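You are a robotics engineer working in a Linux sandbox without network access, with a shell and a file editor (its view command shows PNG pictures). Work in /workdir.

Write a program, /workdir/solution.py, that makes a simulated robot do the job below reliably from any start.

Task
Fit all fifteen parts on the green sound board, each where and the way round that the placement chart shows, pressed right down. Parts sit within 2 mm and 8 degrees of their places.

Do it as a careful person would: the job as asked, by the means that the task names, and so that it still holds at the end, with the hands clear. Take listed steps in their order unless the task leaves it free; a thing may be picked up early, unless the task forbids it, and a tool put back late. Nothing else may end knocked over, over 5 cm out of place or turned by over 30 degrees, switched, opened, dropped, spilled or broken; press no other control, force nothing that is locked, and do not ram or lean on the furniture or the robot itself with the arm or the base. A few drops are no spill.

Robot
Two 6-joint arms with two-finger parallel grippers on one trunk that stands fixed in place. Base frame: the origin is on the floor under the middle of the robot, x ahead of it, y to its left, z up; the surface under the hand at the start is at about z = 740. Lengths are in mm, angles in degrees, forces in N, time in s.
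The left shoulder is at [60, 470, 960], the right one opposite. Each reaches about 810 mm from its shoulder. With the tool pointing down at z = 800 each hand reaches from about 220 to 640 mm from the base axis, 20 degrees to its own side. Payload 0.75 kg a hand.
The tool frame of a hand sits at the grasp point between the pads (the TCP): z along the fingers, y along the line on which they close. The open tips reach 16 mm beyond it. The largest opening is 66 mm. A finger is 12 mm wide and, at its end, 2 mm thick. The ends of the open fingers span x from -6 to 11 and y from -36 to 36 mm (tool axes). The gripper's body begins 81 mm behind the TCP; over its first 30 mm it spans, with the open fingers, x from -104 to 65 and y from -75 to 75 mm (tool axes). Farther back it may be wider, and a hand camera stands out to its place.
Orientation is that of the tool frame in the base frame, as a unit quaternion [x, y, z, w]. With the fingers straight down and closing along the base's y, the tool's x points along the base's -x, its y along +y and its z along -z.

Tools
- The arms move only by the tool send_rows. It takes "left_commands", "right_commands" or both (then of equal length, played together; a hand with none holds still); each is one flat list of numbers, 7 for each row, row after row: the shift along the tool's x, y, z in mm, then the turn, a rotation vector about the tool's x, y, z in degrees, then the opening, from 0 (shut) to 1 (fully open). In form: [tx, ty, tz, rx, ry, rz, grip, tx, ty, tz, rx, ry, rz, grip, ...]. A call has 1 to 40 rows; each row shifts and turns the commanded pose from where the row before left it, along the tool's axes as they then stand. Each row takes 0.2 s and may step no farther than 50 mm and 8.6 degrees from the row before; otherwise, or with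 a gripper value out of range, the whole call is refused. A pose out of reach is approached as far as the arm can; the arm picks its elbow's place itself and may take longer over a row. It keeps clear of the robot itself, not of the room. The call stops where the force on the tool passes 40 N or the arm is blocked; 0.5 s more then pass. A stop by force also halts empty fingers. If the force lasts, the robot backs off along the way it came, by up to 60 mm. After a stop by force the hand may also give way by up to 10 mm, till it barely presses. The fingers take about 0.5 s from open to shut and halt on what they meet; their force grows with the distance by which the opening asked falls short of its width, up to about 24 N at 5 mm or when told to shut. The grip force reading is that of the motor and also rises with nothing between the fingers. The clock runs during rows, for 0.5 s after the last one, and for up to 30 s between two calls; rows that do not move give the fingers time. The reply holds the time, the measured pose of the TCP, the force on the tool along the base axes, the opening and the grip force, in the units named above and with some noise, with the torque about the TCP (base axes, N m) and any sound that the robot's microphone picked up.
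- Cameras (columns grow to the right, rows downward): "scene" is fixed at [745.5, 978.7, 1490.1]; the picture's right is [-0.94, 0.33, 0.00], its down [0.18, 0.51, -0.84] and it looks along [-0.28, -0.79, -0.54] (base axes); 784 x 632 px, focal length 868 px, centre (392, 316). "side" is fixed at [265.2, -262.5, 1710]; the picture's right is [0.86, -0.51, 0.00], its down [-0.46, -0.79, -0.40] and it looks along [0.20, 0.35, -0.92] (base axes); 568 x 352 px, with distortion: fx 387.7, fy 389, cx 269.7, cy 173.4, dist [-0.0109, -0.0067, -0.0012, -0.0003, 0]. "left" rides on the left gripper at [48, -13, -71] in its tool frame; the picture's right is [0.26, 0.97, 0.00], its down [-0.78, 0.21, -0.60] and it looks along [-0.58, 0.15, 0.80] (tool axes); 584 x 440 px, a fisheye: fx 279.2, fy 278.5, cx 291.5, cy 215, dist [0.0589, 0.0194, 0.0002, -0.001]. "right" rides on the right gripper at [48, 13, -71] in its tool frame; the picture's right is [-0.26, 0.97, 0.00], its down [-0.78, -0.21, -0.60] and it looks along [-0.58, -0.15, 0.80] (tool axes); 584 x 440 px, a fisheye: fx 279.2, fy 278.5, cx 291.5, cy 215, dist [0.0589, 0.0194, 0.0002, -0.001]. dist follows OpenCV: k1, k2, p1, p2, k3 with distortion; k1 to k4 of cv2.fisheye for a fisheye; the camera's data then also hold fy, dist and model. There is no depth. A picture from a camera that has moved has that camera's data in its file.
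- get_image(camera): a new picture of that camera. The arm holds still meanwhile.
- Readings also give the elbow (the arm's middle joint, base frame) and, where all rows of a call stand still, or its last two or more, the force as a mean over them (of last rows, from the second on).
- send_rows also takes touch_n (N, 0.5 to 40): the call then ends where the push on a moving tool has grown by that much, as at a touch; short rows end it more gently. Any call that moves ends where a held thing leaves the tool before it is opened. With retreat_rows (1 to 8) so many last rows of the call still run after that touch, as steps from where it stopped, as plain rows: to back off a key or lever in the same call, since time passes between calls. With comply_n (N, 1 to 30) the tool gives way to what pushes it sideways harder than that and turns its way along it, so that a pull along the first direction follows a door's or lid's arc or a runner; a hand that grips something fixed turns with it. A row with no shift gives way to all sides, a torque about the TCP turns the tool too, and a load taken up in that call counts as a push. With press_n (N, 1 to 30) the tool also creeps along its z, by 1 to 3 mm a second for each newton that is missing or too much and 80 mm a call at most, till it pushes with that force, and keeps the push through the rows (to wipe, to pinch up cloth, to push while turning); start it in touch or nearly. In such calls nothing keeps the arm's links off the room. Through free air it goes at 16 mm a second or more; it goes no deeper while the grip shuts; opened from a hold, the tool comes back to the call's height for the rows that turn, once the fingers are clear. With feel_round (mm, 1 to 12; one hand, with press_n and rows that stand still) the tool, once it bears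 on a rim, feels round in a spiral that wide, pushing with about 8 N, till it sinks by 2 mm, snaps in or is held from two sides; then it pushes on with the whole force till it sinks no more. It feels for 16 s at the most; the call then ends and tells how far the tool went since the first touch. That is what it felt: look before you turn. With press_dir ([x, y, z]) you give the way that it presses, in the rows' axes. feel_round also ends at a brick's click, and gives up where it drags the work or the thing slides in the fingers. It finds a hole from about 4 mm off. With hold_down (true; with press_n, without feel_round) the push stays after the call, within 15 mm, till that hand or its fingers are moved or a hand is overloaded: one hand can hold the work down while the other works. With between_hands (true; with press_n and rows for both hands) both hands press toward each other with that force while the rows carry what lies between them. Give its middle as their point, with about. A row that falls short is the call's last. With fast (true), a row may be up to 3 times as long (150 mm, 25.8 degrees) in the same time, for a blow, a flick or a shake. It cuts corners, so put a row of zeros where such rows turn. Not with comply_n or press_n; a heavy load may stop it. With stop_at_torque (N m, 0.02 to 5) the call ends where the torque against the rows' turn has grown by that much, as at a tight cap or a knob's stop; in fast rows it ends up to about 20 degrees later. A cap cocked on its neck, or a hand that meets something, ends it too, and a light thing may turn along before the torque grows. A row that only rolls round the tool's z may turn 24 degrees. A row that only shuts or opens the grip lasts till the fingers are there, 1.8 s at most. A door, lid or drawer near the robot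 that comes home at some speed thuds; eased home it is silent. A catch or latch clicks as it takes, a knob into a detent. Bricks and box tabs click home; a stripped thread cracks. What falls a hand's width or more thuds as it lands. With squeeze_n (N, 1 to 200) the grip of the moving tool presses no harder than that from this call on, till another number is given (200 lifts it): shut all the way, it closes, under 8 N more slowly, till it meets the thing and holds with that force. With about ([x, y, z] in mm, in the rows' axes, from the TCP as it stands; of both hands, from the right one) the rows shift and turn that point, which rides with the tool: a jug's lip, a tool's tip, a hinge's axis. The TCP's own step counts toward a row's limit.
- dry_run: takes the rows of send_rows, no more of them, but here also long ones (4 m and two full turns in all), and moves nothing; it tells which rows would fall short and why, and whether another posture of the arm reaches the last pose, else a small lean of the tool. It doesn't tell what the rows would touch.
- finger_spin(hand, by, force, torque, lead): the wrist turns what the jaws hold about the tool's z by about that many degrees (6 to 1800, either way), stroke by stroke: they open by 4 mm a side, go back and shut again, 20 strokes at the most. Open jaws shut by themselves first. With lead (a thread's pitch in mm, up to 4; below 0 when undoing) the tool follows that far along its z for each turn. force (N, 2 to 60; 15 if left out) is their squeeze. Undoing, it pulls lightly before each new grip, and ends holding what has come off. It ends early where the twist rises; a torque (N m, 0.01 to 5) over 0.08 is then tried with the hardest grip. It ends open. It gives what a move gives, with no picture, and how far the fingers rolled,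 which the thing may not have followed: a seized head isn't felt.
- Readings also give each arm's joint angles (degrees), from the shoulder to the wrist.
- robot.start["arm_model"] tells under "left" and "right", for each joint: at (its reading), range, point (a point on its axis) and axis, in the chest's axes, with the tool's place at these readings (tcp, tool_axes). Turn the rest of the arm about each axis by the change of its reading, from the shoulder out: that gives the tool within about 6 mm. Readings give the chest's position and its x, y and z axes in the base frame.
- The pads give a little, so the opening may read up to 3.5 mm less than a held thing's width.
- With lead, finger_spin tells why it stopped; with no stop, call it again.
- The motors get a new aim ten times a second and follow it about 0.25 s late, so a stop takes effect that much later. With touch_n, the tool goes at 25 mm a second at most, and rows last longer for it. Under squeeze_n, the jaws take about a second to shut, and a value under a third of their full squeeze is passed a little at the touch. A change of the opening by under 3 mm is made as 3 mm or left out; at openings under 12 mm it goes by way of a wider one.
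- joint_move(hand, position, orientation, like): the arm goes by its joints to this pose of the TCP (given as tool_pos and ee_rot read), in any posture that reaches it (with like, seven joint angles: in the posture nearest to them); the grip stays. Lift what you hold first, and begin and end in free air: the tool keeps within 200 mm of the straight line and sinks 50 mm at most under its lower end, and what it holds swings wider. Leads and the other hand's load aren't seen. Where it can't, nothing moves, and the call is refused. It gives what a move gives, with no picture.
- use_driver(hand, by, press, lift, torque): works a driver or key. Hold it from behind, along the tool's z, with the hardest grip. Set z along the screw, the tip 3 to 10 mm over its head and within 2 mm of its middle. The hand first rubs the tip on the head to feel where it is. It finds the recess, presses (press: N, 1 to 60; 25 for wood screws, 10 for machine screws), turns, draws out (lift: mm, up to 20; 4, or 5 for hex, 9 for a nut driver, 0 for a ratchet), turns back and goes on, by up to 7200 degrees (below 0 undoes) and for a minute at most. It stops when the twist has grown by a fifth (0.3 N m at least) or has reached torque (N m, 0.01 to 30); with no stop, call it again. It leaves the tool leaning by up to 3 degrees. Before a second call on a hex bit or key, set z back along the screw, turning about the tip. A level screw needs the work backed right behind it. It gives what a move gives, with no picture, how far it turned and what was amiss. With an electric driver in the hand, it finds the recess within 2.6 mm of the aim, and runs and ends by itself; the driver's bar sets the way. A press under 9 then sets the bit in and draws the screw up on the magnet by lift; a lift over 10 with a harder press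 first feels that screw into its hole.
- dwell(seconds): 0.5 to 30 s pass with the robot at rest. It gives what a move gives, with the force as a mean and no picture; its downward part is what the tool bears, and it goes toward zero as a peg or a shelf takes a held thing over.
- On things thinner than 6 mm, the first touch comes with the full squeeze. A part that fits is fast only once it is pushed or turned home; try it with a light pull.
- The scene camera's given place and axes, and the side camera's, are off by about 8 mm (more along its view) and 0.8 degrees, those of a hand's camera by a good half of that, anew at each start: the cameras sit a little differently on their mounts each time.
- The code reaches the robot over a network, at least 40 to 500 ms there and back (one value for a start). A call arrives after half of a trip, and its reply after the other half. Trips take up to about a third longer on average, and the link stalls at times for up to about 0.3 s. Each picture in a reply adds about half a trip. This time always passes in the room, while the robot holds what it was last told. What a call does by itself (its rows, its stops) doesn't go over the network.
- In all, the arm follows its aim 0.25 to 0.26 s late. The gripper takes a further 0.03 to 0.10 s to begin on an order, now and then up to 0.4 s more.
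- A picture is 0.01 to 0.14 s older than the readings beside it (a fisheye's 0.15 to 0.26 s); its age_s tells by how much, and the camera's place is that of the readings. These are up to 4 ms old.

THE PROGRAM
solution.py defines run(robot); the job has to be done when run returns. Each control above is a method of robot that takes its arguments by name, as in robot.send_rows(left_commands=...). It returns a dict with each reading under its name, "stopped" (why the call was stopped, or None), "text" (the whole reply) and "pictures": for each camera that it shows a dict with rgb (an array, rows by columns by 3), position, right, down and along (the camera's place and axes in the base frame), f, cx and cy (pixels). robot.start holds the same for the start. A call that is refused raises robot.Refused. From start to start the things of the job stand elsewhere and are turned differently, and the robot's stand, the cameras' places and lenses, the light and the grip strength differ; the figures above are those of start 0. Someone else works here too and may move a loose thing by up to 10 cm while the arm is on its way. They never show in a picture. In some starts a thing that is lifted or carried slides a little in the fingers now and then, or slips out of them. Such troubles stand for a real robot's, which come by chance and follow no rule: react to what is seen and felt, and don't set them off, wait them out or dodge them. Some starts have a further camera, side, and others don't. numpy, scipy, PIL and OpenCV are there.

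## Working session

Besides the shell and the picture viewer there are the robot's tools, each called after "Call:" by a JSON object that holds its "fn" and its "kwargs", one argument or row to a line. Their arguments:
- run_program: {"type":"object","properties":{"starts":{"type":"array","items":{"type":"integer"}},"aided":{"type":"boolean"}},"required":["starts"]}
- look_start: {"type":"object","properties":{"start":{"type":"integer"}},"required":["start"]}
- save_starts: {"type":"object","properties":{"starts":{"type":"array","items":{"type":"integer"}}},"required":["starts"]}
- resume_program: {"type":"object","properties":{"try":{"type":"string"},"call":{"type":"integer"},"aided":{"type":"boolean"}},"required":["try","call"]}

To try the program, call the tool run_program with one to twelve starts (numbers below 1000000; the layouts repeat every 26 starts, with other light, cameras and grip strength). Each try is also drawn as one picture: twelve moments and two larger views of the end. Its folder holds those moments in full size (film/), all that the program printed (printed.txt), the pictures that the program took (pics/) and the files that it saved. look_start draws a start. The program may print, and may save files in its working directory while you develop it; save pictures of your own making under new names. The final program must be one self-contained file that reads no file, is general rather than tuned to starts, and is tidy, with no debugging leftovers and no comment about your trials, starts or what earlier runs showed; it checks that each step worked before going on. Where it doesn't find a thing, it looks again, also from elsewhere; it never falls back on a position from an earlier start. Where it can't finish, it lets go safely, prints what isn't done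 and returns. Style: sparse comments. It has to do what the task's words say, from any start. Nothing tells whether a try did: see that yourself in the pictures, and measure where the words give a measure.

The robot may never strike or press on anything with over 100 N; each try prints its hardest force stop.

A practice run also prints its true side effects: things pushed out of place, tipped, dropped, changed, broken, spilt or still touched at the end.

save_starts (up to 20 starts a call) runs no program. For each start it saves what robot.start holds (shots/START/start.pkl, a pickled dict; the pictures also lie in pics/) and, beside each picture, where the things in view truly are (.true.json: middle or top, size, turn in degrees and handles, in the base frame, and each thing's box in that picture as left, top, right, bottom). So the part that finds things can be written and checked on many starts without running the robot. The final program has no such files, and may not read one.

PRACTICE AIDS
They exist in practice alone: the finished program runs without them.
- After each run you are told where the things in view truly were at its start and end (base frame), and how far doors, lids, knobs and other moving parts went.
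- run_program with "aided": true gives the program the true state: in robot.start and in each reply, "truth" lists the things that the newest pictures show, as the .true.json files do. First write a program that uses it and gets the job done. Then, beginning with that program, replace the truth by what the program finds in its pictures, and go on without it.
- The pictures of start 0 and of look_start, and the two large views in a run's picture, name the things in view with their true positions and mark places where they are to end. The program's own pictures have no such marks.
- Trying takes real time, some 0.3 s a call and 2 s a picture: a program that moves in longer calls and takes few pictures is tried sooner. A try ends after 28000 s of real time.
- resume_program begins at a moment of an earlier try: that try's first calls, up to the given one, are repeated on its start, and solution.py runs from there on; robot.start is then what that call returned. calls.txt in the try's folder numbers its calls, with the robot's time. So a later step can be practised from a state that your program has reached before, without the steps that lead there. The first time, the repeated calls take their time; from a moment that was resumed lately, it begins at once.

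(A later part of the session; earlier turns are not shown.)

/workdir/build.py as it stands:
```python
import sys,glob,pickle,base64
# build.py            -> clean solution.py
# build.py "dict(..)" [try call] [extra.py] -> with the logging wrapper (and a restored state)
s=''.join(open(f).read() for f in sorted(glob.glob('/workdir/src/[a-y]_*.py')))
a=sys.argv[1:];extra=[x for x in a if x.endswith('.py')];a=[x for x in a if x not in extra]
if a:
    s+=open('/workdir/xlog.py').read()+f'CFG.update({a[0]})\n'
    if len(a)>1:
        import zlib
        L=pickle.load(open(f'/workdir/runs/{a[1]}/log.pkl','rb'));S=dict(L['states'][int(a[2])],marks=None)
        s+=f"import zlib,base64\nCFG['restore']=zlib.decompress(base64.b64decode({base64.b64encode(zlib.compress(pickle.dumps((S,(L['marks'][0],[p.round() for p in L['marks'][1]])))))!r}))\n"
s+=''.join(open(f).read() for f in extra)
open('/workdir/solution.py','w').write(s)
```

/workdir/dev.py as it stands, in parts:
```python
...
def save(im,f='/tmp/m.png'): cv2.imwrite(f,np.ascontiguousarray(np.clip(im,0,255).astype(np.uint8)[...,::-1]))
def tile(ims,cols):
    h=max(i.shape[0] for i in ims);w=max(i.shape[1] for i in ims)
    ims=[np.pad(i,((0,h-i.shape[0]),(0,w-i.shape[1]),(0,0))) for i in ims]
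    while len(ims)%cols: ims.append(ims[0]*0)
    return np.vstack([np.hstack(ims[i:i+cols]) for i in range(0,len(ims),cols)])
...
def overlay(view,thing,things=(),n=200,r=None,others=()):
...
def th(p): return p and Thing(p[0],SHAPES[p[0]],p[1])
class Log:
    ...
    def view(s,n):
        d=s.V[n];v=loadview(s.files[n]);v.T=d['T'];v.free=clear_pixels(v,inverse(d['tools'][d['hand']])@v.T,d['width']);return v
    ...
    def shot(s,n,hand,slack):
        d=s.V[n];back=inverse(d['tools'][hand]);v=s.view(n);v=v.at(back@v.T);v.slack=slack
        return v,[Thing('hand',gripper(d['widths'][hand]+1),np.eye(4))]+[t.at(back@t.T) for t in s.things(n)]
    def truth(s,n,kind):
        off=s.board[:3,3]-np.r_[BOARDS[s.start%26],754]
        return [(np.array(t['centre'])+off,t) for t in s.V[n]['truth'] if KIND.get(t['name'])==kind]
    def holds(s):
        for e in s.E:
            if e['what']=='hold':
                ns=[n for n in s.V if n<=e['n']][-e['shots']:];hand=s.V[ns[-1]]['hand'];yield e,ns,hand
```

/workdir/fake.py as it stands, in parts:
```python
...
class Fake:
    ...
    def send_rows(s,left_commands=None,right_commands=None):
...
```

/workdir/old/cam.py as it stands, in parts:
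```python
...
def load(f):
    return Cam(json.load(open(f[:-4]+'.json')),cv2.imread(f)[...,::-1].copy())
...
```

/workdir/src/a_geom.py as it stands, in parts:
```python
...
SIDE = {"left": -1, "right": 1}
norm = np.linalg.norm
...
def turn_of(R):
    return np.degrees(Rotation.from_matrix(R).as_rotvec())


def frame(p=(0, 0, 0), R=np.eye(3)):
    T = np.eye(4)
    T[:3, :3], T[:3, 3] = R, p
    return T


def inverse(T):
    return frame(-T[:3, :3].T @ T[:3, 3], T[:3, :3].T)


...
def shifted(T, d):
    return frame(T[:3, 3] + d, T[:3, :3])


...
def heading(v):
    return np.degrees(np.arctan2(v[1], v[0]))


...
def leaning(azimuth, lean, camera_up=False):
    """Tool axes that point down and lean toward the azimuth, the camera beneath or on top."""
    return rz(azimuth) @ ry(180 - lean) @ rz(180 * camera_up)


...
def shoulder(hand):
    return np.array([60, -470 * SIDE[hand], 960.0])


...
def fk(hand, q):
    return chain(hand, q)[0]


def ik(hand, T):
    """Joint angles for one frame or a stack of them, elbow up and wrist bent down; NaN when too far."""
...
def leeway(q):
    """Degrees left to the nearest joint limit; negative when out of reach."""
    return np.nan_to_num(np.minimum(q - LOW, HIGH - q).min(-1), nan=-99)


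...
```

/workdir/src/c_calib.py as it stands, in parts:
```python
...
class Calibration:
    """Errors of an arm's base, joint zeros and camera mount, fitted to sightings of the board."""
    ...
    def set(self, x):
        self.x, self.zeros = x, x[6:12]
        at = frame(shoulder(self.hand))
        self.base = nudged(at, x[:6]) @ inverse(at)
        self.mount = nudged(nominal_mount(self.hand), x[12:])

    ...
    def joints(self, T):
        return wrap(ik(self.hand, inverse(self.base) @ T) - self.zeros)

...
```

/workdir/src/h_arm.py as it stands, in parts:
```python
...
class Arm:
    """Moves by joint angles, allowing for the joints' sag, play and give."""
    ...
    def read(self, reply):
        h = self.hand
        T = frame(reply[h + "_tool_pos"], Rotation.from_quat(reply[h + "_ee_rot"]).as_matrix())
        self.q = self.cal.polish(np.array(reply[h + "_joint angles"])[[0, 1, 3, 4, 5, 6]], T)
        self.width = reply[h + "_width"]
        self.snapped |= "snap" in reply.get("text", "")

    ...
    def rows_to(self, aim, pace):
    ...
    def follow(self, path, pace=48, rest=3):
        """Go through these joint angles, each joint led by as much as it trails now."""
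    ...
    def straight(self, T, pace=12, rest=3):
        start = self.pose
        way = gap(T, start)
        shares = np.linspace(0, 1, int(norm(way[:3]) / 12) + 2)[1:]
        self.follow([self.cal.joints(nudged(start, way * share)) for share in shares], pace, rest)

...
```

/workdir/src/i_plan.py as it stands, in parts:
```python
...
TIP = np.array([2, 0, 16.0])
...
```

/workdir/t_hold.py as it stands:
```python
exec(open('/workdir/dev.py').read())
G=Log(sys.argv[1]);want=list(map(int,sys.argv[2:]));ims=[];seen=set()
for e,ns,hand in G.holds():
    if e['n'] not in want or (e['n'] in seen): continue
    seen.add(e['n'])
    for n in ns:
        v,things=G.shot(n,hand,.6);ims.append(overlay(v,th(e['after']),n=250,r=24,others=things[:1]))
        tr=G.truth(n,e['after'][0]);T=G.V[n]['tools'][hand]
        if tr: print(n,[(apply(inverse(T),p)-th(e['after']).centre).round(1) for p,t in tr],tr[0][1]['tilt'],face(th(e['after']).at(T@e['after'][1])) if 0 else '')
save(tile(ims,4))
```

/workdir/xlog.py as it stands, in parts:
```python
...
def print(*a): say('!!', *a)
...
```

```bash
cd /workdir && export OMP_NUM_THREADS=1 && cat > /tmp/mv.py <<'E'
exec(open('/workdir/dev.py').read())
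G=Log(sys.argv[1]);a,b=int(sys.argv[2]),int(sys.argv[3]);p0=None
for m in G.L['moves']:
    if a<=m[0]<=b:
        p0=np.array(m[3]) if p0 is None else p0
        print(m[0],m[1][0],f'{m[2]:.1f}',(np.array(m[3])-p0).round(1),m[4],m[5],m[6] or '',m[7] or '')
E
python /tmp/mv.py 026_start2 307 325; echo; python /tmp/mv.py 026_start2 172 184; echo; python /tmp/mv.py 026_start22 322 352
```

```text
307 r 983.4 [0. 0. 0.] [-5.4, -7.2, 3.2] 21.0  
308 r 984.7 [ 0.1  0.4 -0.1] [-7.1, -5.6, 5.5] 21.0  
309 r 986.1 [ 0.1  0.8 -0.1] [-6.9, -6.2, 4.2] 21.0  
310 r 987.5 [ 0.4  1.1 -0.6] [3.3, 4.9, 3.8] 21.0  
311 r 988.9 [ 0.6  0.9 -0.6] [3.2, 5.7, 5.6] 21.0  
312 r 990.3 [ 0.8  0.5 -0.3] [2.8, 2.7, 5.8] 21.0  
313 r 991.6 [ 0.6 -1.2 -1.6] [8.3, 10.7, 5.8] 21.0  
314 r 993.0 [ 0.7 -1.2 -1.5] [2.5, 2.8, 9.3] 21.0  
315 r 994.2 [ 0.7 -1.  -1.8] [2.9, 5.1, 3.9] 21.0  
316 r 995.6 [-0.6 -3.2 -0.8] [-1.2, -0.7, -2.6] 21.0  
317 r 997.0 [ 4.2  3.2 11.1] [-7.6, -7.9, 2.3] 21.0  
318 r 998.3 [-0.8 -0.5  4.9] [3.3, 3.1, -4.6] 21.0  
319 r 999.7 [-0.7  1.4  6.9] [-6.0, -5.7, 1.7] 21.0  
320 r 1001.1 [-2.1  1.3  5.8] [-5.9, -6.4, 1.4] 21.0  
321 r 1002.3 [-2.   0.3  5.7] [-1.8, -0.1, -2.6] 21.0  
322 r 1003.7 [-2.3 -0.4  7.1] [0.4, 0.2, -4.3] 21.0  
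323 r 1005.0 [-0.1  0.9  6.4] [5.0, 6.3, -2.5] 21.0  
324 r 1006.4 [ 0.4 -0.5  3.3] [3.9, 4.2, -0.9] 21.0  
325 r 1007.8 [ 1.3 -0.7  3. ] [1.8, 2.8, 0.2] 21.0  

172 r 702.8 [0. 0. 0.] [1.2, -0.2, 2.1] 15.8  
173 r 704.2 [-0.3 -0.5 -1.6] [0.2, 0.2, 2.0] 15.8  
174 r 705.6 [-1.2 -0.6 -3.9] [-5.5, -5.2, 2.5] 15.8  
175 r 706.9 [-1.   0.3 -5.1] [-6.0, -7.4, 3.4] 15.8  
176 r 708.3 [-1.   0.7 -5.6] [-3.9, -4.2, 5.8] 15.8  
177 r 709.7 [-0.8  0.7 -6.6] [-3.2, -4.0, 6.7] 15.8  
178 r 711.1 [-0.7  0.7 -6.6] [-3.7, -2.8, 9.7] 15.8  
179 r 712.4 [-0.8  0.8 -7.5] [-3.5, -3.5, 11.2] 15.8  
180 r 713.8 [-0.9  0.3 -9.5] [-2.5, -2.3, 10.9] 15.8  
181 r 715.2 [ -1.6   0.1 -12.5] [-1.6, -1.0, 14.8] 15.8  ['heard: snap']
182 r 716.4 [ -2.    0.6 -12.6] [-2.9, -4.0, 2.2] 15.8  
183 r 718.0 [ -2.2   1.2 -12.7] [-4.1, -4.1, 1.7] 23.7  
184 r 720.7 [-4.   1.2 30.4] [1.0, 1.1, -4.3] 23.7  

322 r 1131.5 [0. 0. 0.] [-3.1, -2.6, 3.2] 20.8  
323 r 1133.1 [0.2 0.1 0. ] [-3.4, -3.0, 3.0] 20.8  
324 r 1134.7 [ 0.9  0.4 -0.6] [1.8, 0.9, 3.3] 20.8  
325 r 1136.3 [ 1.  -0.6 -1.3] [7.2, 2.7, 3.1] 20.8  
326 r 1137.8 [ 1.1 -1.8 -1.8] [7.7, 3.7, 3.9] 20.8  
327 r 1139.4 [ 1.2 -1.9 -1.7] [7.5, 4.9, 5.0] 20.8  
328 r 1141.0 [ 0.9 -1.9 -1.6] [8.5, 3.2, 6.5] 20.8  
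329 r 1142.5 [ 0.9 -1.9 -1.5] [7.6, 2.5, 7.0] 20.8  
330 r 1143.8 [ 1.2 -1.8 -1.8] [3.5, 1.9, 3.4] 20.8  
331 r 1145.3 [-1.7 -2.1 -1.1] [1.0, 0.1, -4.9] 20.8  
332 r 1146.9 [4.1 2.  5.8] [-2.7, -2.3, 0.0] 20.8  
333 r 1148.4 [ 0.2 -0.5  4.2] [3.1, 2.1, -5.0] 20.8  
334 r 1150.0 [-0.2 -0.1  4.3] [3.8, 1.7, -2.9] 20.8  
335 r 1151.6 [0.  0.  4.7] [2.5, 0.8, -1.4] 20.8  
336 r 1153.0 [-0.2 -0.1  5.4] [1.5, 0.3, -4.7] 20.8  
337 r 1154.5 [0.2 0.8 9.7] [0.4, 0.8, -4.2] 20.8  
338 r 1156.1 [0.9 0.6 8.1] [0.2, 0.4, 2.3] 20.8  
339 r 1157.6 [-0.3 -0.1  4.8] [1.4, 0.6, 2.2] 20.8  
340 r 1159.2 [-1.8 -1.   1.7] [-0.8, -0.3, 2.1] 20.8  
341 r 1160.7 [-2.4 -0.2  0.5] [-5.7, -2.2, 2.0] 20.8  
342 r 1162.2 [-2.2 -0.1  0.2] [-5.6, -1.6, 2.2] 20.8  
343 r 1163.8 [-1.2 -0.3 -1.3] [-5.1, -2.5, 3.0] 20.8  
344 r 1165.4 [-0.3 -0.8 -1.3] [-4.3, -1.7, 2.9] 20.8  
345 r 1166.9 [-0.3 -0.9 -1.6] [1.0, 1.1, 3.3] 20.8  
346 r 1168.5 [-0.2 -1.2 -2.3] [1.1, 0.3, 4.6] 20.8  
347 r 1170.0 [-0.2 -1.3 -2.4] [2.2, 0.5, 6.4] 20.8  
348 r 1171.6 [ 0.  -1.3 -2.4] [1.1, 0.6, 8.2] 20.8  
349 r 1173.1 [-0.1 -1.3 -2.7] [3.5, 0.0, 8.5] 20.8  
350 r 1174.5 [-0.1 -0.3 -2.8] [-6.2, -2.3, 4.7] 20.8  
351 r 1176.1 [-1.9 -1.5 -0.8] [1.1, -0.4, -3.7] 20.8  
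352 r 1178.2 [-3.1 -0.9 29.3] [1.2, 0.2, -5.4] 20.8  
```

```bash
cd /workdir && ls runs/026_start2 && sed -n '307,311p' runs/026_start2/calls.txt | cut -c1-400; ls runs/021_start2 runs/022_start2 runs/023_start0; head -c 1500 x4.py
```

```text
calls.txt
film
film.png
log.pkl
log.txt
pics
printed.txt
solution.py
307 983.4 s send_rows
308 984.7 s send_rows
309 986.1 s send_rows
310 987.5 s send_rows
311 988.9 s send_rows
runs/021_start2:
calls.txt
film
film.png
log.pkl
pics
printed.txt
solution.py

runs/022_start2:
calls.txt
film
film.png
pics
printed.txt
solution.py

runs/023_start0:
calls.txt
film
film.png
log.pkl
pics
printed.txt
solution.py

import pickle
def reach_ok(q, m=4):
    return q is not None and (q > LOW + m).all() and (q < HIGH - m).all() and q[4] > 15 and q[2] > 18
def aim_camera(arm, target, az, lean, up, dist, pixel):
    R = leaning(az, lean, up); M = arm.cal.mount
    d = R @ M[:3, :3] @ np.r_[pixel, 1]; d /= norm(d)
    return frame(target - d * dist - R @ M[:3, 3], R), d
def hop(arm, q, rest=4):
    path = [q]
    low = min(arm.cal.tool(k)[2, 3] for k in np.linspace(arm.q, q, 12))
    if abs(q - arm.q).max() > 35 or low < min(arm.pose[2, 3], arm.cal.tool(q)[2, 3]) - 5:
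        a, b = arm.q.copy(), q.copy(); a[1] -= 12; b[1] -= 12; path = [a, b, q]
    arm.follow(path, rest=rest)
def run(robot):
    np.set_printoptions(precision=2, suppress=True, linewidth=200)
    board = max((spot_board(View(d)) for d in robot.start["pictures"].values()), key=lambda b: b[0])[1]
    board = frame(board[:3, 3])
    arms = {h: Arm(robot, h) for h in SIDE}
    log = dict(views=[], settle=[], truth={})
    for a in arms.values(): a.follow([a.REST])
    rng = np.random.default_rng(0)
    def note(tag, v, arm):
        log['views'].append((tag, dict(v.__dict__)))
    first = True
    for h in ('right', 'left') if board[1, 3] < 0 else ('left', 'right'):
        arm = arms[h]; cands = []
        radial = heading(board[:3, 3] - shoulder(h))
        for k in range(6000):
            up = k % 2; dist = rng.uniform(150, 330)
            T, d = aim_camera(arm, board[:3, 3], radial + rng.uniform(-70, 70), rng.uniform(10, 60)
```

```bash
cd /workdir && export OMP_NUM_THREADS=1 && python t_hold.py 026_start2 167 252 421 && cp /tmp/m.png /tmp/m1.png && python t_hold.py 026_start22 279 283 290 318 && python -c "
import cv2,numpy as np
a,b=cv2.imread('/tmp/m1.png'),cv2.imread('/tmp/m.png');cv2.imwrite('/tmp/m.png',np.vstack([a,b]))"
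```

```text
164 [array([16.9,  3.3, 36.1])] 36 
166 [array([19.6, -0.6, 36.7])] 92 
249 [array([24.4, -3.7, 38.7])] 82 
251 [array([17.2, -1.1, 43.3])] 112 
418 [array([23.4, -4. , 48. ])] 81 
420 [array([19. , -3.1, 52.2])] 113 
276 [array([19.2,  0.2, 47.3])] 36 
278 [array([22.6,  1.7, 44.3])] 91 
283 [array([-1.2,  8.6,  0.4])] 3 
287 [array([11.5, 12.1, 56.8])] 79 
289 [array([12.7,  8.9, 58.4])] 106 
318 [array([-0.3, -1. , -0.1])] 3 
```

View /tmp/m.png

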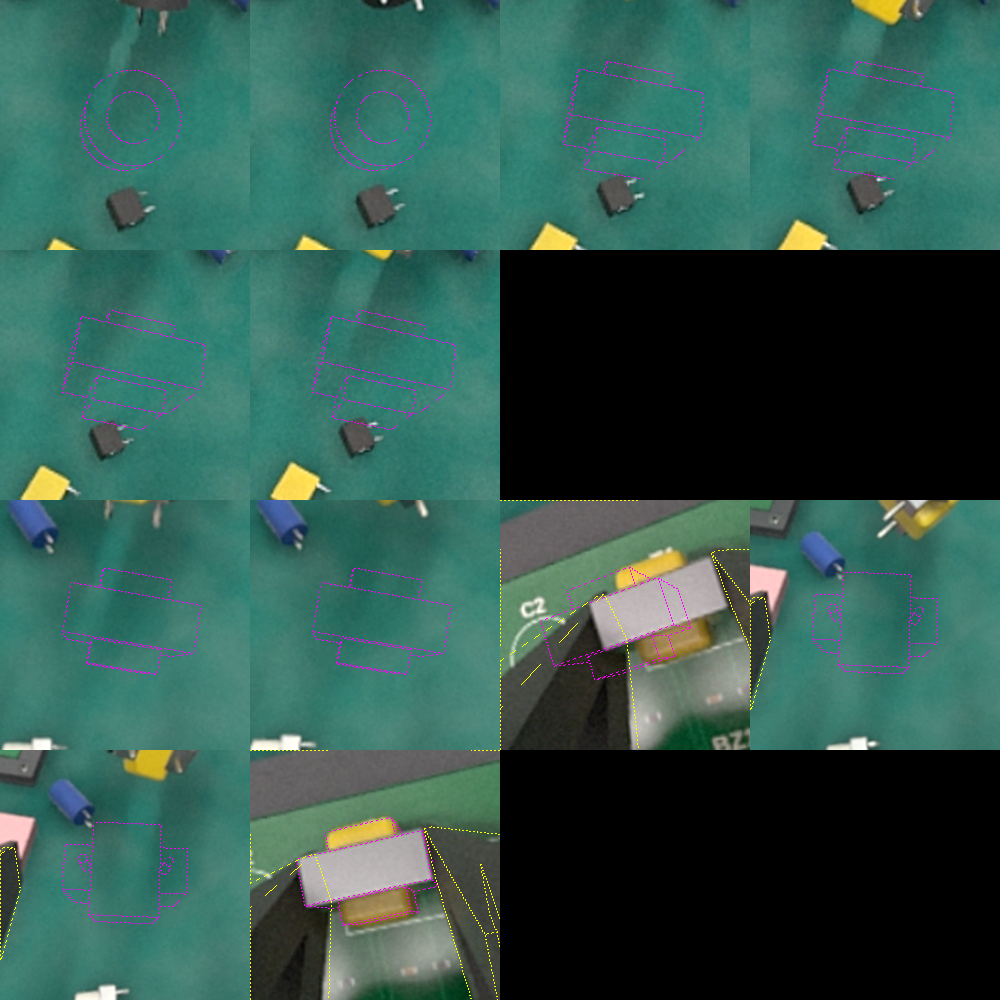

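```bash
cd /workdir && export OMP_NUM_THREADS=1 && sed -i "s/hand=s.V\[ns\[-1\]\]\['hand'\];yield/hand=[h for h,p in s.V[ns[-1]]['held'].items() if p][0];yield/" dev.py && python t_hold.py 026_start2 167 252 421 448 && cp /tmp/m.png /tmp/m1.png && python t_hold.py 026_start22 279 290 314 358 && python -c "
import cv2,numpy as np
a,b=cv2.imread('/tmp/m1.png'),cv2.imread('/tmp/m.png');cv2.imwrite('/tmp/m.png',np.vstack([a,b]))"
```

```text
164 [array([-0.1, -0.3,  0.3])] 36 
166 [array([ 1.4,  1. , -0.2])] 92 
249 [array([-0.7,  0.4,  1.1])] 82 
251 [array([-1. , -0.1,  1.8])] 112 
418 [array([-0.7,  0.3,  1.6])] 81 
420 [array([-1.8, -0. ,  1.6])] 113 
445 [array([-0.7,  0.1,  1.4])] 81 
447 [array([-1.9, -0.2,  1.5])] 113 
276 [array([-1.5,  0.4, -0.9])] 36 
278 [array([ 1.5,  1.7, -1.3])] 91 
287 [array([-5.2,  7.3,  8.5])] 79 
289 [array([-5.2, 10.2,  8.9])] 106 
311 [array([-1.5,  0. , -0.7])] 36 
313 [array([ 0.6,  0.8, -0.6])] 91 
355 [array([-0.1, -1.7,  0.4])] 78 
357 [array([ 0.1,  0.1, -0.3])] 102 
```

View /tmp/m.png

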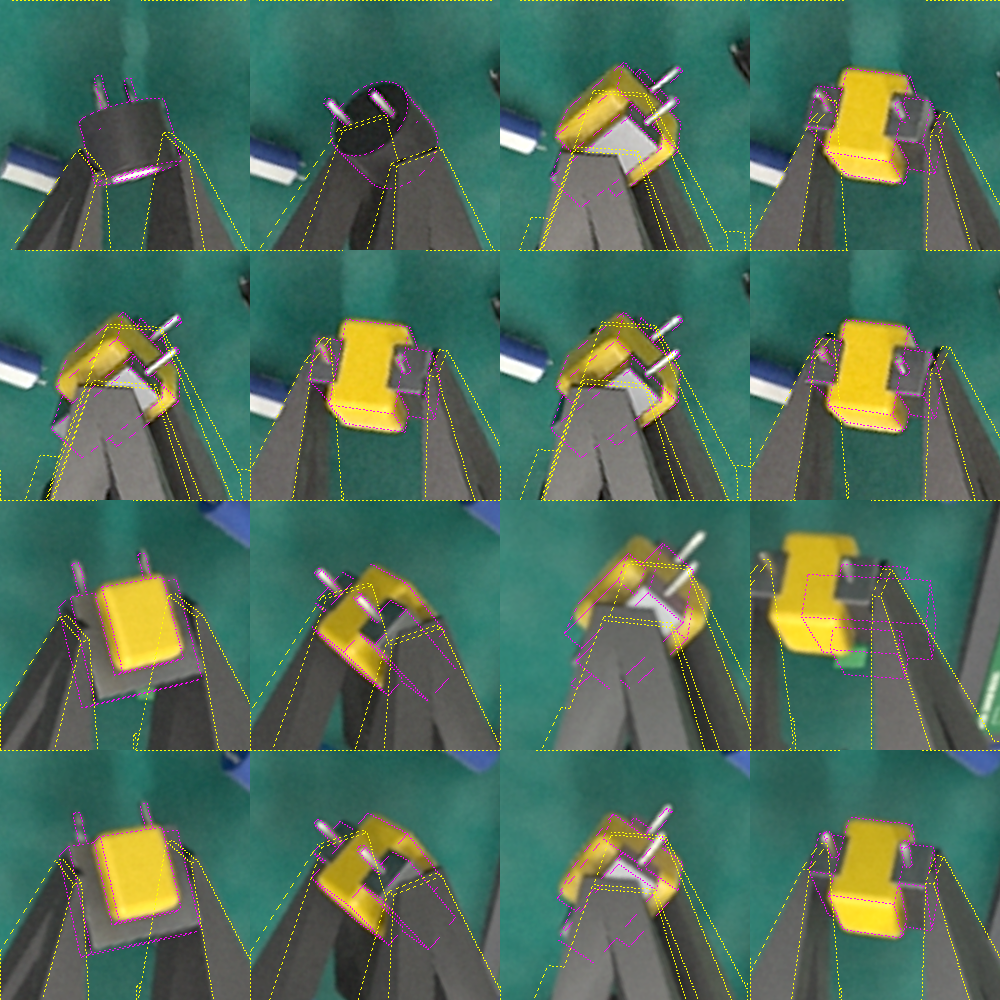

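```bash
cd /workdir && export OMP_NUM_THREADS=1 && for s in 6 1; do echo == $s; grep -v -e ' confirm True' -e ' atlas' -e ' cal ' runs/026_start$s/log.txt | cut -c1-150; done; cat > /tmp/a.py <<'E'
exec(open('/workdir/dev.py').read())
for r,k in (('026_start22','large cap'),('026_start6','large cap'),('026_start6','amplifier'),('026_start1','large cap'),('026_start1','amplifier')):
    G=Log(r);seen={}
    for n in G.V:
        if n>185:break
        for p,t in G.truth(n,k): seen.setdefault(tuple(((p-G.board[:3,3])/3).round()*3),[]).append(n)
    print(r,k,[(tuple(map(int,p)),v[0],v[-1]) for p,v in seen.items()])
E
python /tmp/a.py
```

```text
== 6
[64 4m] inspect [-128.  -38.   -8.] None None []
[152 15m] inspect [-126.  -18.   -8.] None None [4.0, 3.5, 2.7]
[158 15m] inspect [-130.  -58.   -8.] None None [4.0, 3.5, 2.7]
[164 16m] inspect [-146.  -28.   -8.] None None [4.0, 3.5, 2.7]
[170 16m] inspect [-110.  -48.   -8.] None None [4.0, 3.5, 2.7]
[170 16m] survey {'amplifier': 1, 'voice module': 1} 3 [[-128.0, -38.0]]
[170 17m] T1 FIT right cost 0.0 lean 52 open 29 at [-129. -131.   -6.] tilt 90 roll -0 yaw 167
[179 18m]  lower [-0.3 -0.2 -0.5]
[181 18m]  picked width 20.7 22.0 off [-0.1  0.3 -0.3 -0.  -0.   0.1]
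[187 18m]  show [   0.2    0.5   -2.3  107.6   -1.2 -143.9]
[191 19m]  own [ 0.6 -2.2 -0.1]
[198 19m]  show [  -0.2    1.7    0.4 -107.    -1.3  144.1]
[201 19m]  own [ 0.3 -8.9 -1.5]
[208 20m]  show [   0.1   -0.    -2.6  114.5    2.  -136.8]
[208 20m] !! the transformer cannot be fitted as it is held: putting it back
[216 20m]  lower [-0.4  0.1  0.1]
[218 20m] T1 FIT right cost 0.0 lean 52 open 29 at [-128. -131.   -6.] tilt 90 roll -0 yaw 167
[227 21m]  lower [ 0.1 -0.4 -0.5]
[229 21m]  picked width 20.7 22.0 off [ 0.2 -0.1 -0.6 -0.2 -0.2 -0.3]
[235 21m]  show [  -0.5    0.4   -1.7  106.9   -0.7 -143.6]
[239 22m]  own [  1.7 -10.4  -1. ]
[246 22m]  show [  5.4   0.   -8.5 143.8   6.8 106.2]
[246 22m] !! the transformer cannot be fitted as it is held: putting it back
[256 23m]  lower [ 0.  -0.2  0. ]
[258 23m] T1 FIT right cost 0.0 lean 52 open 29 at [-128. -130.   -6.] tilt 90 roll -0 yaw 168
[268 23m]  lower [-0.6 -0.8 -0.7]
[270 23m]  picked width 20.7 22.0 off [-0.7 -1.5 -0.8 -0.2 -0.5 -0.5]
[276 24m]  show [  -0.3    0.4   -2.1  106.3   -0.5 -144.7]
[280 24m]  own [  1.9 -13.6  -1.5]
[287 24m]  show [  6.8  -0.7  -8.5 137.5   0.6 113.5]
[287 24m] !! the transformer cannot be fitted as it is held: putting it back
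[296 25m]  lower [-0.3  0.6  0. ]
[298 25m] T1 FIT right cost 0.0 lean 52 open 29 at [-127. -130.   -6.] tilt 90 roll -0 yaw 168
[306 25m]  lower [-0.1 -0.4  0. ]
[308 25m]  picked width 20.7 22.0 off [ 0.1 -0.2  0.1 -0.2  0.5  0.1]
[314 26m]  show [  -1.     0.7   -1.7  108.7   -0.3 -142.2]
[318 26m]  own [ 1.  -0.5  0.5]
[326 26m]  lower [0.2 0.4 0.7]
[333 26m]  push SNAP -0.9 0.1 0.9 1.4 3.0 5.9 xy [0.1, -0.6]
[335 26m] J2 via right cost 6.5 lean 0 open 23 at [-193.   92.   -8.] tilt 90 roll 180 yaw -86
[343 27m]  lower [-1.1 -1.5 -0.6]
[345 27m]  picked width 14.8 15.9 off [-0.6 -1.4 -0.6 -0.  -0.1  0.3]
[347 27m]  own [-0.5  0.1 -0.3]
[353 27m]  lower [0.4 1.6 0.3]
[355 27m] J2 via left cost 4.5 lean 45 open 23 at [-215.   51.   -8.] tilt 90 roll 180 yaw -105
[364 27m]  lower [-0.5  0.3  0.3]
[366 27m]  picked width 14.8 15.9 off [-0.2  0.2  0.4 -0.1 -0.3  0.5]
[368 27m]  own [-0.5 -0.  -0.3]
[375 28m]  lower [-0.2 -0.2 -0.2]
[377 28m] J2 via left cost 2.4 lean 38 open 19 at [-216.   46.   -2.] tilt 180 roll -90 yaw 60
[382 28m]  lower [ 0.4 -4.  70.3]
[382 28m] !! the fingers did not get down round the terminal
[406 29m] inspect [-156.   12.   -8.] ('amplifier', 'tilt 105 roll 180 yaw -65') (41683, 2778, 'amplifier', 3) [5.1, 3.4, 3.1]
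[406 29m] survey {'voice module': 1} 3 []
[406 29m] stopped early
[406 29m] end; seated 1
== 1
[74 6m] inspect [-102.  -96.   -8.] None None [2.5, 2.0, 1.8]
[149 14m] inspect [ 94. 226.  -8.] None None [4.0, 4.4, 4.9]
[155 15m] inspect [268. 306.  -8.] None None [4.0, 4.4, 4.9]
[162 15m] inspect [-104.  -76.   -8.] None None [4.0, 4.4, 4.9]
[168 16m] inspect [ -90. -112.   -8.] None None [4.0, 4.4, 4.9]
[174 16m] inspect [-112. -114.   -8.] None None [4.0, 4.4, 4.9]
[174 16m] survey {'large cap': 1, 'voice module': 1} 3 [[-102.0, -96.0], [94.0, 226.0], [268.0, 306.0]]
[174 17m] VR1 via right cost 5.5 lean 41 open 34 at [94. 94. -7.] tilt 93 roll -0 yaw -69
[184 18m]  lower [1.4 0.5 1.2]
[186 18m] !! the fingers missed the volume
[209 19m] inspect [-136. -152.   -8.] ('large cap', 'tilt 90 roll -147 yaw -132') (37368, 5649, 'large cap', 3) [3.4, 3.9, 4.5]
[209 19m] survey {'voice module': 1} 3 []
[209 19m] VR1 via right cost 5.2 lean 41 open 36 at [94. 94. -7.] tilt 93 roll -0 yaw -70
[223 20m]  lower [-0.   0.5  0.6]
[225 20m] !! the fingers missed the volume
[250 21m] inspect [  66. -208.    4.] ('voice module', 'tilt 0 roll 18 yaw 0') (11046, 11046, 'voice module', 3) [0.9, 0.7, 2.6]
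[250 21m] survey {} 3 [[-222.0, -296.0]]
[250 21m] VR1 via right cost 4.6 lean 40 open 34 at [93. 97. -7.] tilt 93 roll -0 yaw -70
[260 22m]  lower [-0.1  0.6  0. ]
[262 22m]  picked width 28.3 28.8 off [-0.1  0.4 -0.2  0.6 -0.3  0.2]
[264 22m]  own [-0.3 -0.  -0.2]
[273 22m]  lower [-0.3  1.6  1.1]
[275 22m] VR1 FIT right cost 0.2 lean 48 open 22 at [-214.  107.   -7.] tilt 93 roll -0 yaw -60
[287 23m]  lower [1.1 0.1 0.7]
[289 23m]  picked width 13.7 14.9 off [-0.9 -0.2  0.7  0.6 -0.2 -0.7]
[295 23m]  show [  4.1   0.7  -6.8 120.3  -1.  130. ]
[295 23m] !! the volume cannot be fitted as it is held: putting it back
[304 24m]  lower [-0.6 -0.3 -0.2]
[306 24m] VR1 FIT right cost 0.2 lean 48 open 22 at [-216.  108.   -7.] tilt 93 roll -0 yaw -58
[319 24m]  lower [0.5 0.4 0.3]
[321 24m]  picked width 13.7 14.9 off [ 0.7  0.7  0.4 -0.1  0.2 -0.2]
[327 24m]  show [  -0.3   -0.1   -1.9 -126.    -2.6  122.3]
[330 25m]  own [-0.4 -0.  -0.2]
[333 25m]  lower [-1.1 -1.6  0.1]
[343 25m]  push SNAP 1.0 1.2 1.4 1.7 2.4 2.9 3.5 3.4 8.3 xy [-1.6, 0.7]
[345 25m] T1 FIT right cost 0.0 lean 45 open 29 at [-176.  -55.   -6.] tilt 90 roll 0 yaw -31
[353 25m]  lower [-0.4  0.1  0.2]
[355 25m]  picked width 20.7 22.0 off [-0.4  0.   0.2  0.3 -0.3 -0.4]
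[361 26m]  show [   1.1   -0.2   -2.6 -129.    -2.   124.9]
[361 26m] !! the transformer cannot be fitted as it is held: putting it back
[368 26m]  lower [-0.2  0.2  0.2]
[370 26m] T1 FIT right cost 0.0 lean 45 open 29 at [-177.  -54.   -6.] tilt 90 roll 0 yaw -31
[379 26m]  lower [-1.1 -0.3  0.3]
[381 26m]  picked width 20.7 22.0 off [-1.1  0.1  0.1  0.1 -0.4  0.2]
[387 27m]  show [   0.4   -0.2   -1.7 -129.6   -1.7  124.5]
[387 27m] !! the transformer cannot be fitted as it is held: putting it back
[395 27m]  lower [-0.1  0.3 -0.2]
[397 27m] stopped early
[397 27m] end; seated 1
026_start22 large cap [((-45, -117, -6), 4, 178), ((-120, 48, -6), 4, 89), ((-114, 123, -6), 91, 178)]
026_start6 large cap [((30, 300, -6), 4, 184), ((30, -294, -6), 4, 184)]
026_start6 amplifier [((-129, -36, -6), 4, 57), ((-156, 15, -6), 60, 184)]
026_start1 large cap [((-123, 81, -6), 4, 176), ((-102, -93, -6), 4, 68), ((-135, -147, -6), 70, 176)]
026_start1 amplifier [((-186, 12, -6), 4, 176)]
```

```bash
cd /workdir && export OMP_NUM_THREADS=1 && python /tmp/mv.py 026_start6 378 383; python /tmp/mv.py 026_start1 179 186; python /tmp/mv.py 026_start2 187 191; cat > /tmp/a.py <<'E'
exec(open('/workdir/dev.py').read())
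for r,n0 in (('026_start6',377),('026_start1',174),('026_start2',184),('026_start1',275)):
    G=Log(r);e=[e for e in G.E if e['what']=='step' and e['n']==n0][0];C=Calibration(e['hand']);C.set(G.L['cal'][e['hand']])
    print(r,C.joints(e['part'][1]@e['grasp']),C.zeros)
G=Log('026_start1');ims=[]
for e in G.E:
    if e['what']=='confirm' and e['n'] in (176,177,178,211,212,252,253,277,278): ims.append(overlay(G.view(e['n']),th(e['after']),n=250,r=30))
for e,ns,hand in G.holds():
    if e['n']==295:
        for n in ns:
            v,things=G.shot(n,hand,.6);ims.append(overlay(v,th(e['after']),n=250,r=24,others=[th(e['before'])]))
save(tile(ims,3))
E
python /tmp/a.py
```

```text
378 l 1196.5 [0. 0. 0.] [0.8, 1.0, 2.8] 65.9  
379 l 1197.7 [ 0.   0.1 -0.4] [-0.1, 1.6, 2.5] 65.9  
381 l 1199.5 [-0.4  0.3 -1.2] [-1.3, 2.4, 1.4] 19.6  
382 l 1200.3 [-0.4  0.4 -1.3] [-0.9, 1.3, 1.8] 19.6  
383 l 1207.9 [135.8 581.3 255.5] [5.9, 0.4, 2.0] 19.6  
179 r 698.5 [0. 0. 0.] [-8.6, -7.5, 3.0] 33.9  
180 r 699.8 [-0.1  0.1 -2.2] [-8.9, -7.9, 3.5] 33.9  
181 r 701.0 [ 0.   0.3 -2.1] [-8.5, -7.5, 3.0] 33.9  
182 r 702.3 [ 0.4  0.6 -2.4] [-9.3, -9.3, 3.0] 33.9  
183 r 703.5 [ 1.   0.9 -2.1] [-2.8, -2.4, 2.3] 33.9  
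184 r 704.8 [ 1.2  1.  -2.2] [0.2, 0.9, 0.9] 33.9  
185 r 706.3 [ 1.2  0.8 -2.4] [2.8, 2.8, 2.6] 21.0  
186 r 707.7 [ 0.6  0.9 -2.8] [-3.6, -4.4, 0.8] 33.9  
187 r 730.0 [0. 0. 0.] [-10.9, -5.0, 3.9] 29.0  
188 r 731.4 [ 0.2  2.3 -4.4] [-11.6, -5.5, 4.1] 29.0  
189 r 732.8 [ 0.1  2.  -6.5] [6.2, 2.4, -0.1] 29.0  
190 r 734.1 [ 1.3  0.  -7.2] [-5.9, -3.1, 2.2] 29.0  
191 r 735.5 [ 0.6  0.7 -7.2] [0.2, -0.3, 1.4] 29.0  
026_start6 [ 75.45  49.55  81.21 -54.6   31.16 -92.14] [-0.   -0.12  0.09  0.36  1.36  0.33]
026_start1 [ 40.41  65.58  47.54 -12.39  25.96  30.85] [-0.    0.22 -0.07  0.84  0.69  0.62]
026_start2 [ 23.61  68.97  39.26 -15.46 109.7  -31.77] [ 0.    0.56  0.22 -2.76 -5.11  2.32]
026_start1 [  44.28   47.21   92.51   66.75   50.46 -126.87] [-0.    0.22 -0.07  0.84  0.69  0.62]
```

View /tmp/m.png

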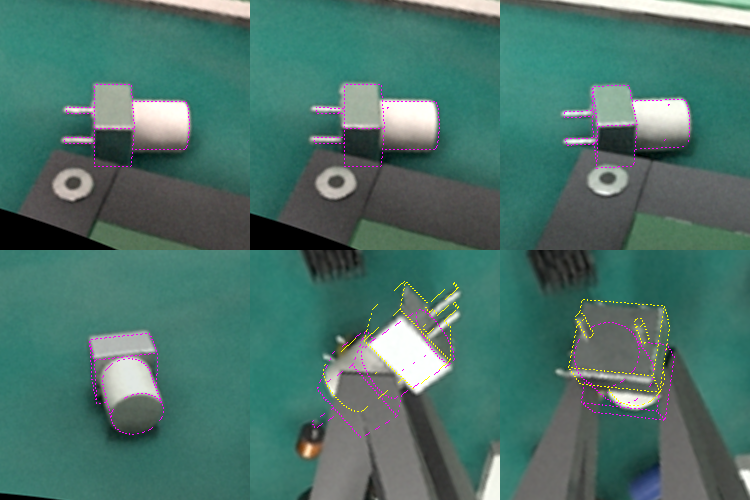

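```bash
cd /workdir && python -c "
import pickle
d=pickle.load(open('shots/2/start.pkl','rb'))
print([ (j['range']) for j in d['arm_model']['left']['joints']] if 'joints' in d['arm_model']['left'] else d['arm_model']['left'])"; ls runs/026_start6/film; grep -n -i -E "short|clear|itself" runs/026_start6/printed.txt | head
```

```text
{'at': [39.91, 4.58, 0.0, 89.55, 0.01, 86.67, 39.72], 'range': [[-175.0, 175.0], [-104.0, 70.0], [0.0, 0.0], [2.0, 178.0], [-175.0, 175.0], [-105.0, 126.0], [-175.0, 175.0]], 'point': [[60.0, 470.0, -48.0], [60.0, 470.0, 0.0], [60.0, 470.0, 0.0], [123.9, 416.5, 294.3], [276.9, 288.5, 279.9], [353.4, 224.5, 272.6], [352.3, 225.5, 167.9]], 'axis': [[0.0, 0.0, -1.0], [0.6416, 0.767, 0.0], [0.0, 0.0, 0.0], [0.6416, 0.767, 0.0], [-0.765, 0.64, 0.0721], [0.6416, 0.767, -0.0002], [0.011, -0.0089, 0.9999]], 'slides': [False, False, False, False, False, False, False], 'tcp': [351.3, 226.3, 72.9], 'tool_axes': [[-0.9999, 0.0024, 0.0102], [0.0025, 1.0, 0.0089], [-0.0102, 0.0089, -0.9999]]}
00_0s.png
01_27s.png
02_74s.png
03_109s.png
04_159s.png
05_260s.png
06_335s.png
07_492s.png
08_626s.png
09_807s.png
10_1140s.png
11_1256s.png
```

View /workdir/start0/pics/000_scene.png

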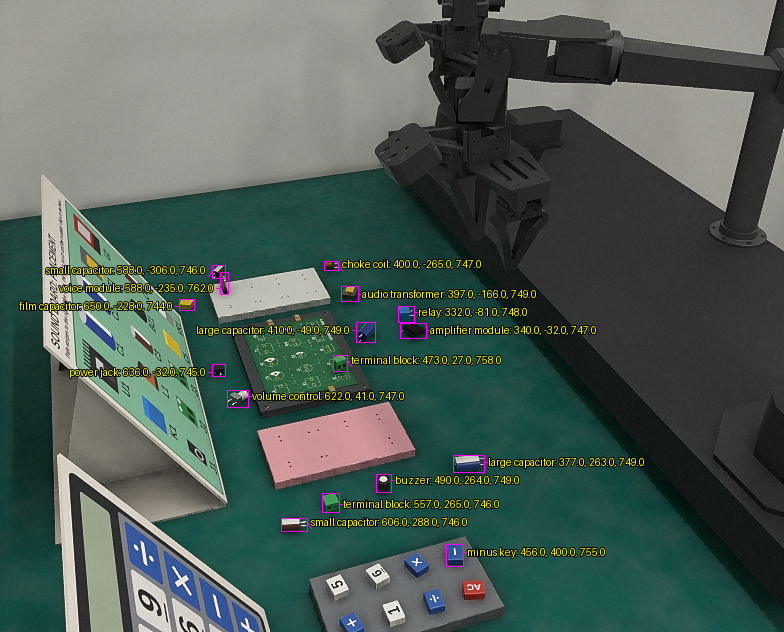

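```bash
cd /workdir && cat > x6.py <<'E'

import pickle
def run(robot):
    rng = np.random.default_rng(1)
    arms = [Arm(robot, h) for h in SIDE]; out = dict(dry=[], steps=[], follow=[])
    for a in arms: a.follow([a.REST])
    for a in arms:
        n = 0
        while n < 110:
            R = leaning(rng.uniform(-120, 120), rng.uniform(0, 62), rng.integers(2)); T = frame(np.r_[rng.uniform(235, 380), rng.uniform(-330, 330), rng.choice([742, 742, 790, 850])] - R @ TIP, R)
            q = ik(a.hand, T)
            if leeway(q) < 2: continue
            n += 1; poses = [fk(a.hand, k) for k in np.linspace(a.aim, q - [0, 8, 0, 0, 0, 0], 7)] + [T]
            steps = [inverse(u) @ v for u, v in zip(poses, poses[1:])]
            try: r = robot.dry_run(**{a.hand + '_commands': np.ravel([np.r_[s[:3, 3], turn_of(s[:3, :3]), .3] for s in steps]).tolist()})['text']
            except robot.Refused as e: r = 'refused ' + str(e)
            out['dry'].append((a.hand, q, r))
    for a in arms:
        rad = np.r_[500, -40 - shoulder(a.hand)[1] * 0, 0] - shoulder(a.hand) * [1, 1, 0]; rad /= norm(rad); tan = np.cross(Z, rad)
        R = leaning(heading(rad), 45, True); a.opening = 20
        a.follow([ik(a.hand, frame([520, -40, 880], R))]); a.straight(frame([520, -40, 850], R))
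        for name, d, seq in (('tan', tan, [.5] * 9 + [-.5] * 14 + [.5] * 12), ('rad', rad, [1] * 8 + [-1] * 13 + [1] * 11), ('z', Z, [-1] * 8)):
            for s in seq:
                aim = ik(a.hand, shifted(fk(a.hand, a.aim), d * s)); rows = a.rows_to(aim, 48) + [np.r_[np.zeros(6), 20 / 66]] * 2; a.aim = aim
                r = robot.send_rows(**{a.hand + '_commands': np.ravel(rows).round(5).tolist()}); a.read(r)
                out['steps'].append((a.hand, name, s, aim, a.q, r[a.hand + '_tool_pos'], r[a.hand + '_contact_force'], r[a.hand + '_moment'], r['time_s']))
        a.straight(frame([520, -40, 900], R)); a.follow([a.REST])
    pickle.dump(out, open('log.pkl', 'wb'))
E
python build.py x6.py
```

```text
(no output)
```

Call:
{"fn": "run_program", "kwargs": {
  "starts": [2,22,6]
}}

```text
start 2: the program crashed; ended at 65 s after 222 calls; force stops 0; side effects: none; picture: runs/027_start2/film.png
truly, at the start (base frame, mm): buzzer middle [429.0, -76.0, 748.0], turned 91.0 degrees; power jack middle [321.0, -40.0, 745.0], turned -138.0 degrees; relay middle [383.0, 216.0, 748.0], turned -83.0 degrees; terminal block middle [617.0, 286.0, 746.0], turned -168.0 degrees; terminal block middle [567.0, 314.0, 746.0], turned 68.0 degrees; film capacitor middle [340.0, -1.0, 744.0], turned 81.0 degrees; choke coil middle [621.0, -319.0, 747.0], turned 157.0 degrees; volume control middle [519.0, 256.0, 747.0], turned 25.0 degrees; audio transformer middle [499.0, -336.0, 749.0], turned 144.0 degrees; small capacitor middle [580.0, 108.0, 746.0], turned -179.0 degrees; small capacitor middle [639.0, 66.0, 746.0], turned 62.0 degrees; voice module middle [639.0, -218.0, 762.0], turned -90.0 degrees; large capacitor middle [436.0, 306.0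, 749.0], turned -62.0 degrees; large capacitor middle [302.0, -204.0, 749.0], turned -30.0 degrees; amplifier module middle [424.0, -154.0, 747.0], turned 31.0 degrees; pink parts tray middle [522.0, 170.0, 746.0], turned -90.0 degrees
truly, at the end (base frame, mm): buzzer middle [429.0, -76.0, 748.0], turned 91.0 degrees; power jack middle [321.0, -40.0, 745.0], turned -138.0 degrees; relay middle [383.0, 216.0, 748.0], turned -83.0 degrees; terminal block middle [617.0, 286.0, 746.0], turned -168.0 degrees; terminal block middle [567.0, 314.0, 746.0], turned 68.0 degrees; film capacitor middle [340.0, -1.0, 744.0], turned 81.0 degrees; choke coil middle [621.0, -319.0, 747.0], turned 157.0 degrees; volume control middle [519.0, 256.0, 747.0], turned 25.0 degrees; audio transformer middle [499.0, -336.0, 749.0], turned 144.0 degrees; small capacitor middle [580.0, 108.0, 746.0], turned -179.0 degrees; small capacitor middle [639.0, 66.0, 746.0], turned 62.0 degrees; voice module middle [639.0, -218.0, 762.0], turned -90.0 degrees; large capacitor middle [436.0, 306.0, 749.0], turned -62.0 degrees; large capacitor middle [302.0, -204.0, 749.0], turned -30.0 degrees; amplifier module middle [424.0, -154.0, 747.0], turned 31.0 degrees; clear key middle [456.0, 450.0, 755.0], turned -16.0 degrees
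Traceback (most recent call last):
  File "solution.py", line 1842, in run
    a.follow([ik(a.hand, frame([520, -40, 880], R))]); a.straight(frame([520, -40, 850], R))
    ~~~~~~~~^^^^^^^^^^^^^^^^^^^^^^^^^^^^^^^^^^^^^^^^^
  File "solution.py", line 1063, in follow
    raise Setback(f"out of the {self.hand} arm's reach")
<run_path>.Setback: out of the left arm's reach

start 22: the program crashed; ended at 104 s after 222 calls; force stops 0; side effects: none; picture: runs/027_start22/film.png
truly, at the start (base frame, mm): buzzer middle [585.0, -89.0, 749.0], turned 162.0 degrees; power jack middle [666.0, -527.0, 745.0], turned 144.0 degrees; relay middle [320.0, -315.0, 748.0], turned 46.0 degrees; terminal block middle [481.0, 102.0, 746.0], turned 157.0 degrees; terminal block middle [381.0, -224.0, 746.0], turned 175.0 degrees; film capacitor middle [539.0, -514.0, 744.0], turned 80.0 degrees; choke coil middle [613.0, -209.0, 747.0], turned -170.0 degrees; volume control middle [362.0, 30.0, 747.0], turned 105.0 degrees; audio transformer middle [616.0, -541.0, 749.0], turned 139.0 degrees; small capacitor middle [571.0, 98.0, 746.0], turned -162.0 degrees; small capacitor middle [296.0, -391.0, 746.0], turned -179.0 degrees; voice module middle [588.0, -435.0, 762.0], turned -90.0 degrees; large capacitor middle [476.0, -336.0, 749.0], turned -174.0 degrees; large capacitor middle [402.0, -172.0, 749.0], turned 158.0 degrees; amplifier module middle [347.0, -523.0, 747.0], turned 83.0 degrees; minus key middle [456.0, 200.0, 755.0], turned -109.0 degrees
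truly, at the end (base frame, mm): buzzer middle [585.0, -89.0, 749.0], turned 162.0 degrees; power jack middle [666.0, -527.0, 745.0], turned 144.0 degrees; relay middle [320.0, -315.0, 748.0], turned 46.0 degrees; terminal block middle [481.0, 102.0, 746.0], turned 157.0 degrees; terminal block middle [381.0, -224.0, 746.0], turned 175.0 degrees; film capacitor middle [539.0, -514.0, 744.0], turned 80.0 degrees; choke coil middle [613.0, -209.0, 747.0], turned -170.0 degrees; volume control middle [362.0, 30.0, 747.0], turned 105.0 degrees; audio transformer middle [616.0, -541.0, 749.0], turned 139.0 degrees; small capacitor middle [571.0, 98.0, 746.0], turned -162.0 degrees; small capacitor middle [296.0, -391.0, 746.0], turned -179.0 degrees; voice module middle [588.0, -435.0, 762.0], turned -90.0 degrees; large capacitor middle [476.0, -336.0, 749.0], turned -174.0 degrees; large capacitor middle [402.0, -172.0, 749.0], turned 158.0 degrees; amplifier module middle [347.0, -523.0, 747.0], turned 83.0 degrees; talking calculator middle [522.0, 400.0, 763.0], turned -90.0 degrees
Traceback (most recent call last):
  File "solution.py", line 1842, in run
    a.follow([ik(a.hand, frame([520, -40, 880], R))]); a.straight(frame([520, -40, 850], R))
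    ~~~~~~~~^^^^^^^^^^^^^^^^^^^^^^^^^^^^^^^^^^^^^^^^^
  File "solution.py", line 1063, in follow
    raise Setback(f"out of the {self.hand} arm's reach")
<run_path>.Setback: out of the left arm's reach

start 6: the program crashed; ended at 30 s after 222 calls; force stops 0; side effects: none; picture: runs/027_start6/film.png
truly, at the start (base frame, mm): buzzer middle [343.0, 9.0, 749.0], turned -16.0 degrees; power jack middle [335.0, -205.0, 745.0], turned 176.0 degrees; relay middle [384.0, -32.0, 748.0], turned 169.0 degrees; terminal block middle [627.0, -110.0, 746.0], turned 140.0 degrees; terminal block middle [329.0, -29.0, 746.0], turned 5.0 degrees; film capacitor middle [457.0, -421.0, 744.0], turned 144.0 degrees; choke coil middle [599.0, -417.0, 747.0], turned 23.0 degrees; volume control middle [617.0, -212.0, 747.0], turned -169.0 degrees; audio transformer middle [393.0, -251.0, 749.0], turned -103.0 degrees; small capacitor middle [435.0, -111.0, 746.0], turned -72.0 degrees; small capacitor middle [314.0, -164.0, 746.0], turned -3.0 degrees; voice module middle [588.0, -335.0, 762.0], turned -90.0 degrees; large capacitor middle [551.0, 181.0, 749.0], turned -123.0 degrees; large capacitor middle [551.0, -415.0, 749.0], turned -94.0 degrees; amplifier module middle [392.0, -155.0, 747.0], turned 24.0 degrees; white parts tray middle [522.0, -310.0, 746.0], turned -90.0 degrees
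truly, at the end (base frame, mm): buzzer middle [343.0, 9.0, 749.0], turned -16.0 degrees; power jack middle [335.0, -205.0, 745.0], turned 176.0 degrees; relay middle [384.0, -32.0, 748.0], turned 169.0 degrees; terminal block middle [627.0, -110.0, 746.0], turned 140.0 degrees; terminal block middle [329.0, -29.0, 746.0], turned 5.0 degrees; film capacitor middle [457.0, -421.0, 744.0], turned 144.0 degrees; choke coil middle [599.0, -417.0, 747.0], turned 23.0 degrees; volume control middle [617.0, -212.0, 747.0], turned -169.0 degrees; audio transformer middle [393.0, -251.0, 749.0], turned -103.0 degrees; small capacitor middle [435.0, -111.0, 746.0], turned -72.0 degrees; small capacitor middle [314.0, -164.0, 746.0], turned -3.0 degrees; voice module middle [588.0, -335.0, 762.0], turned -90.0 degrees; large capacitor middle [551.0, 181.0, 749.0], turned -123.0 degrees; large capacitor middle [551.0, -415.0, 749.0], turned -94.0 degrees; amplifier module middle [392.0, -155.0, 747.0], turned 24.0 degrees; clear key middle [456.0, 350.0, 755.0], turned -16.0 degrees
Traceback (most recent call last):
  File "solution.py", line 1842, in run
    a.follow([ik(a.hand, frame([520, -40, 880], R))]); a.straight(frame([520, -40, 850], R))
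    ~~~~~~~~^^^^^^^^^^^^^^^^^^^^^^^^^^^^^^^^^^^^^^^^^
  File "solution.py", line 1063, in follow
    raise Setback(f"out of the {self.hand} arm's reach")
<run_path>.Setback: out of the left arm's reach
```

```bash
cd /workdir && python - <<'E'
s=open('x6.py').read()
s=s.replace("R = leaning(heading(rad), 45, True)","R = leaning(heading(rad), 38, True)").replace("frame([520, -40, 880], R)","frame([520, -40, 840], R)").replace("frame([520, -40, 850], R)","frame([520, -40, 810], R)").replace("frame([520, -40, 900], R)","frame([520, -40, 840], R)")
s=s.replace("    for a in arms:\n        rad","    pickle.dump(out, open('log.pkl', 'wb'))\n    for a in arms:\n        rad")
s=s.replace("a.follow([ik(a.hand, frame([520, -40, 840], R))])","q = ik(a.hand, frame([520, -40, 840], R)); a.follow([q - [0, 10, 0, 0, 0, 0], q])")
open('x6.py','w').write(s)
exec(open('dev.py').read())
for h in SIDE:
    rad=np.r_[500,-40,0]-shoulder(h)*[1,1,0]
    for z in (840,800): print(ik(h,frame([520,-40,z],leaning(heading(rad),38,True))))
E
python build.py x6.py
```

```text
[ 47.68  54.07  53.48   1.67  34.47 177.41]
[ 47.68  57.81  54.12   1.89  30.09 177.15]
[ 42.76  41.92  77.22   2.5   22.89 176.45]
[ 42.76  46.2   77.69   3.13  18.14 175.78]
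```

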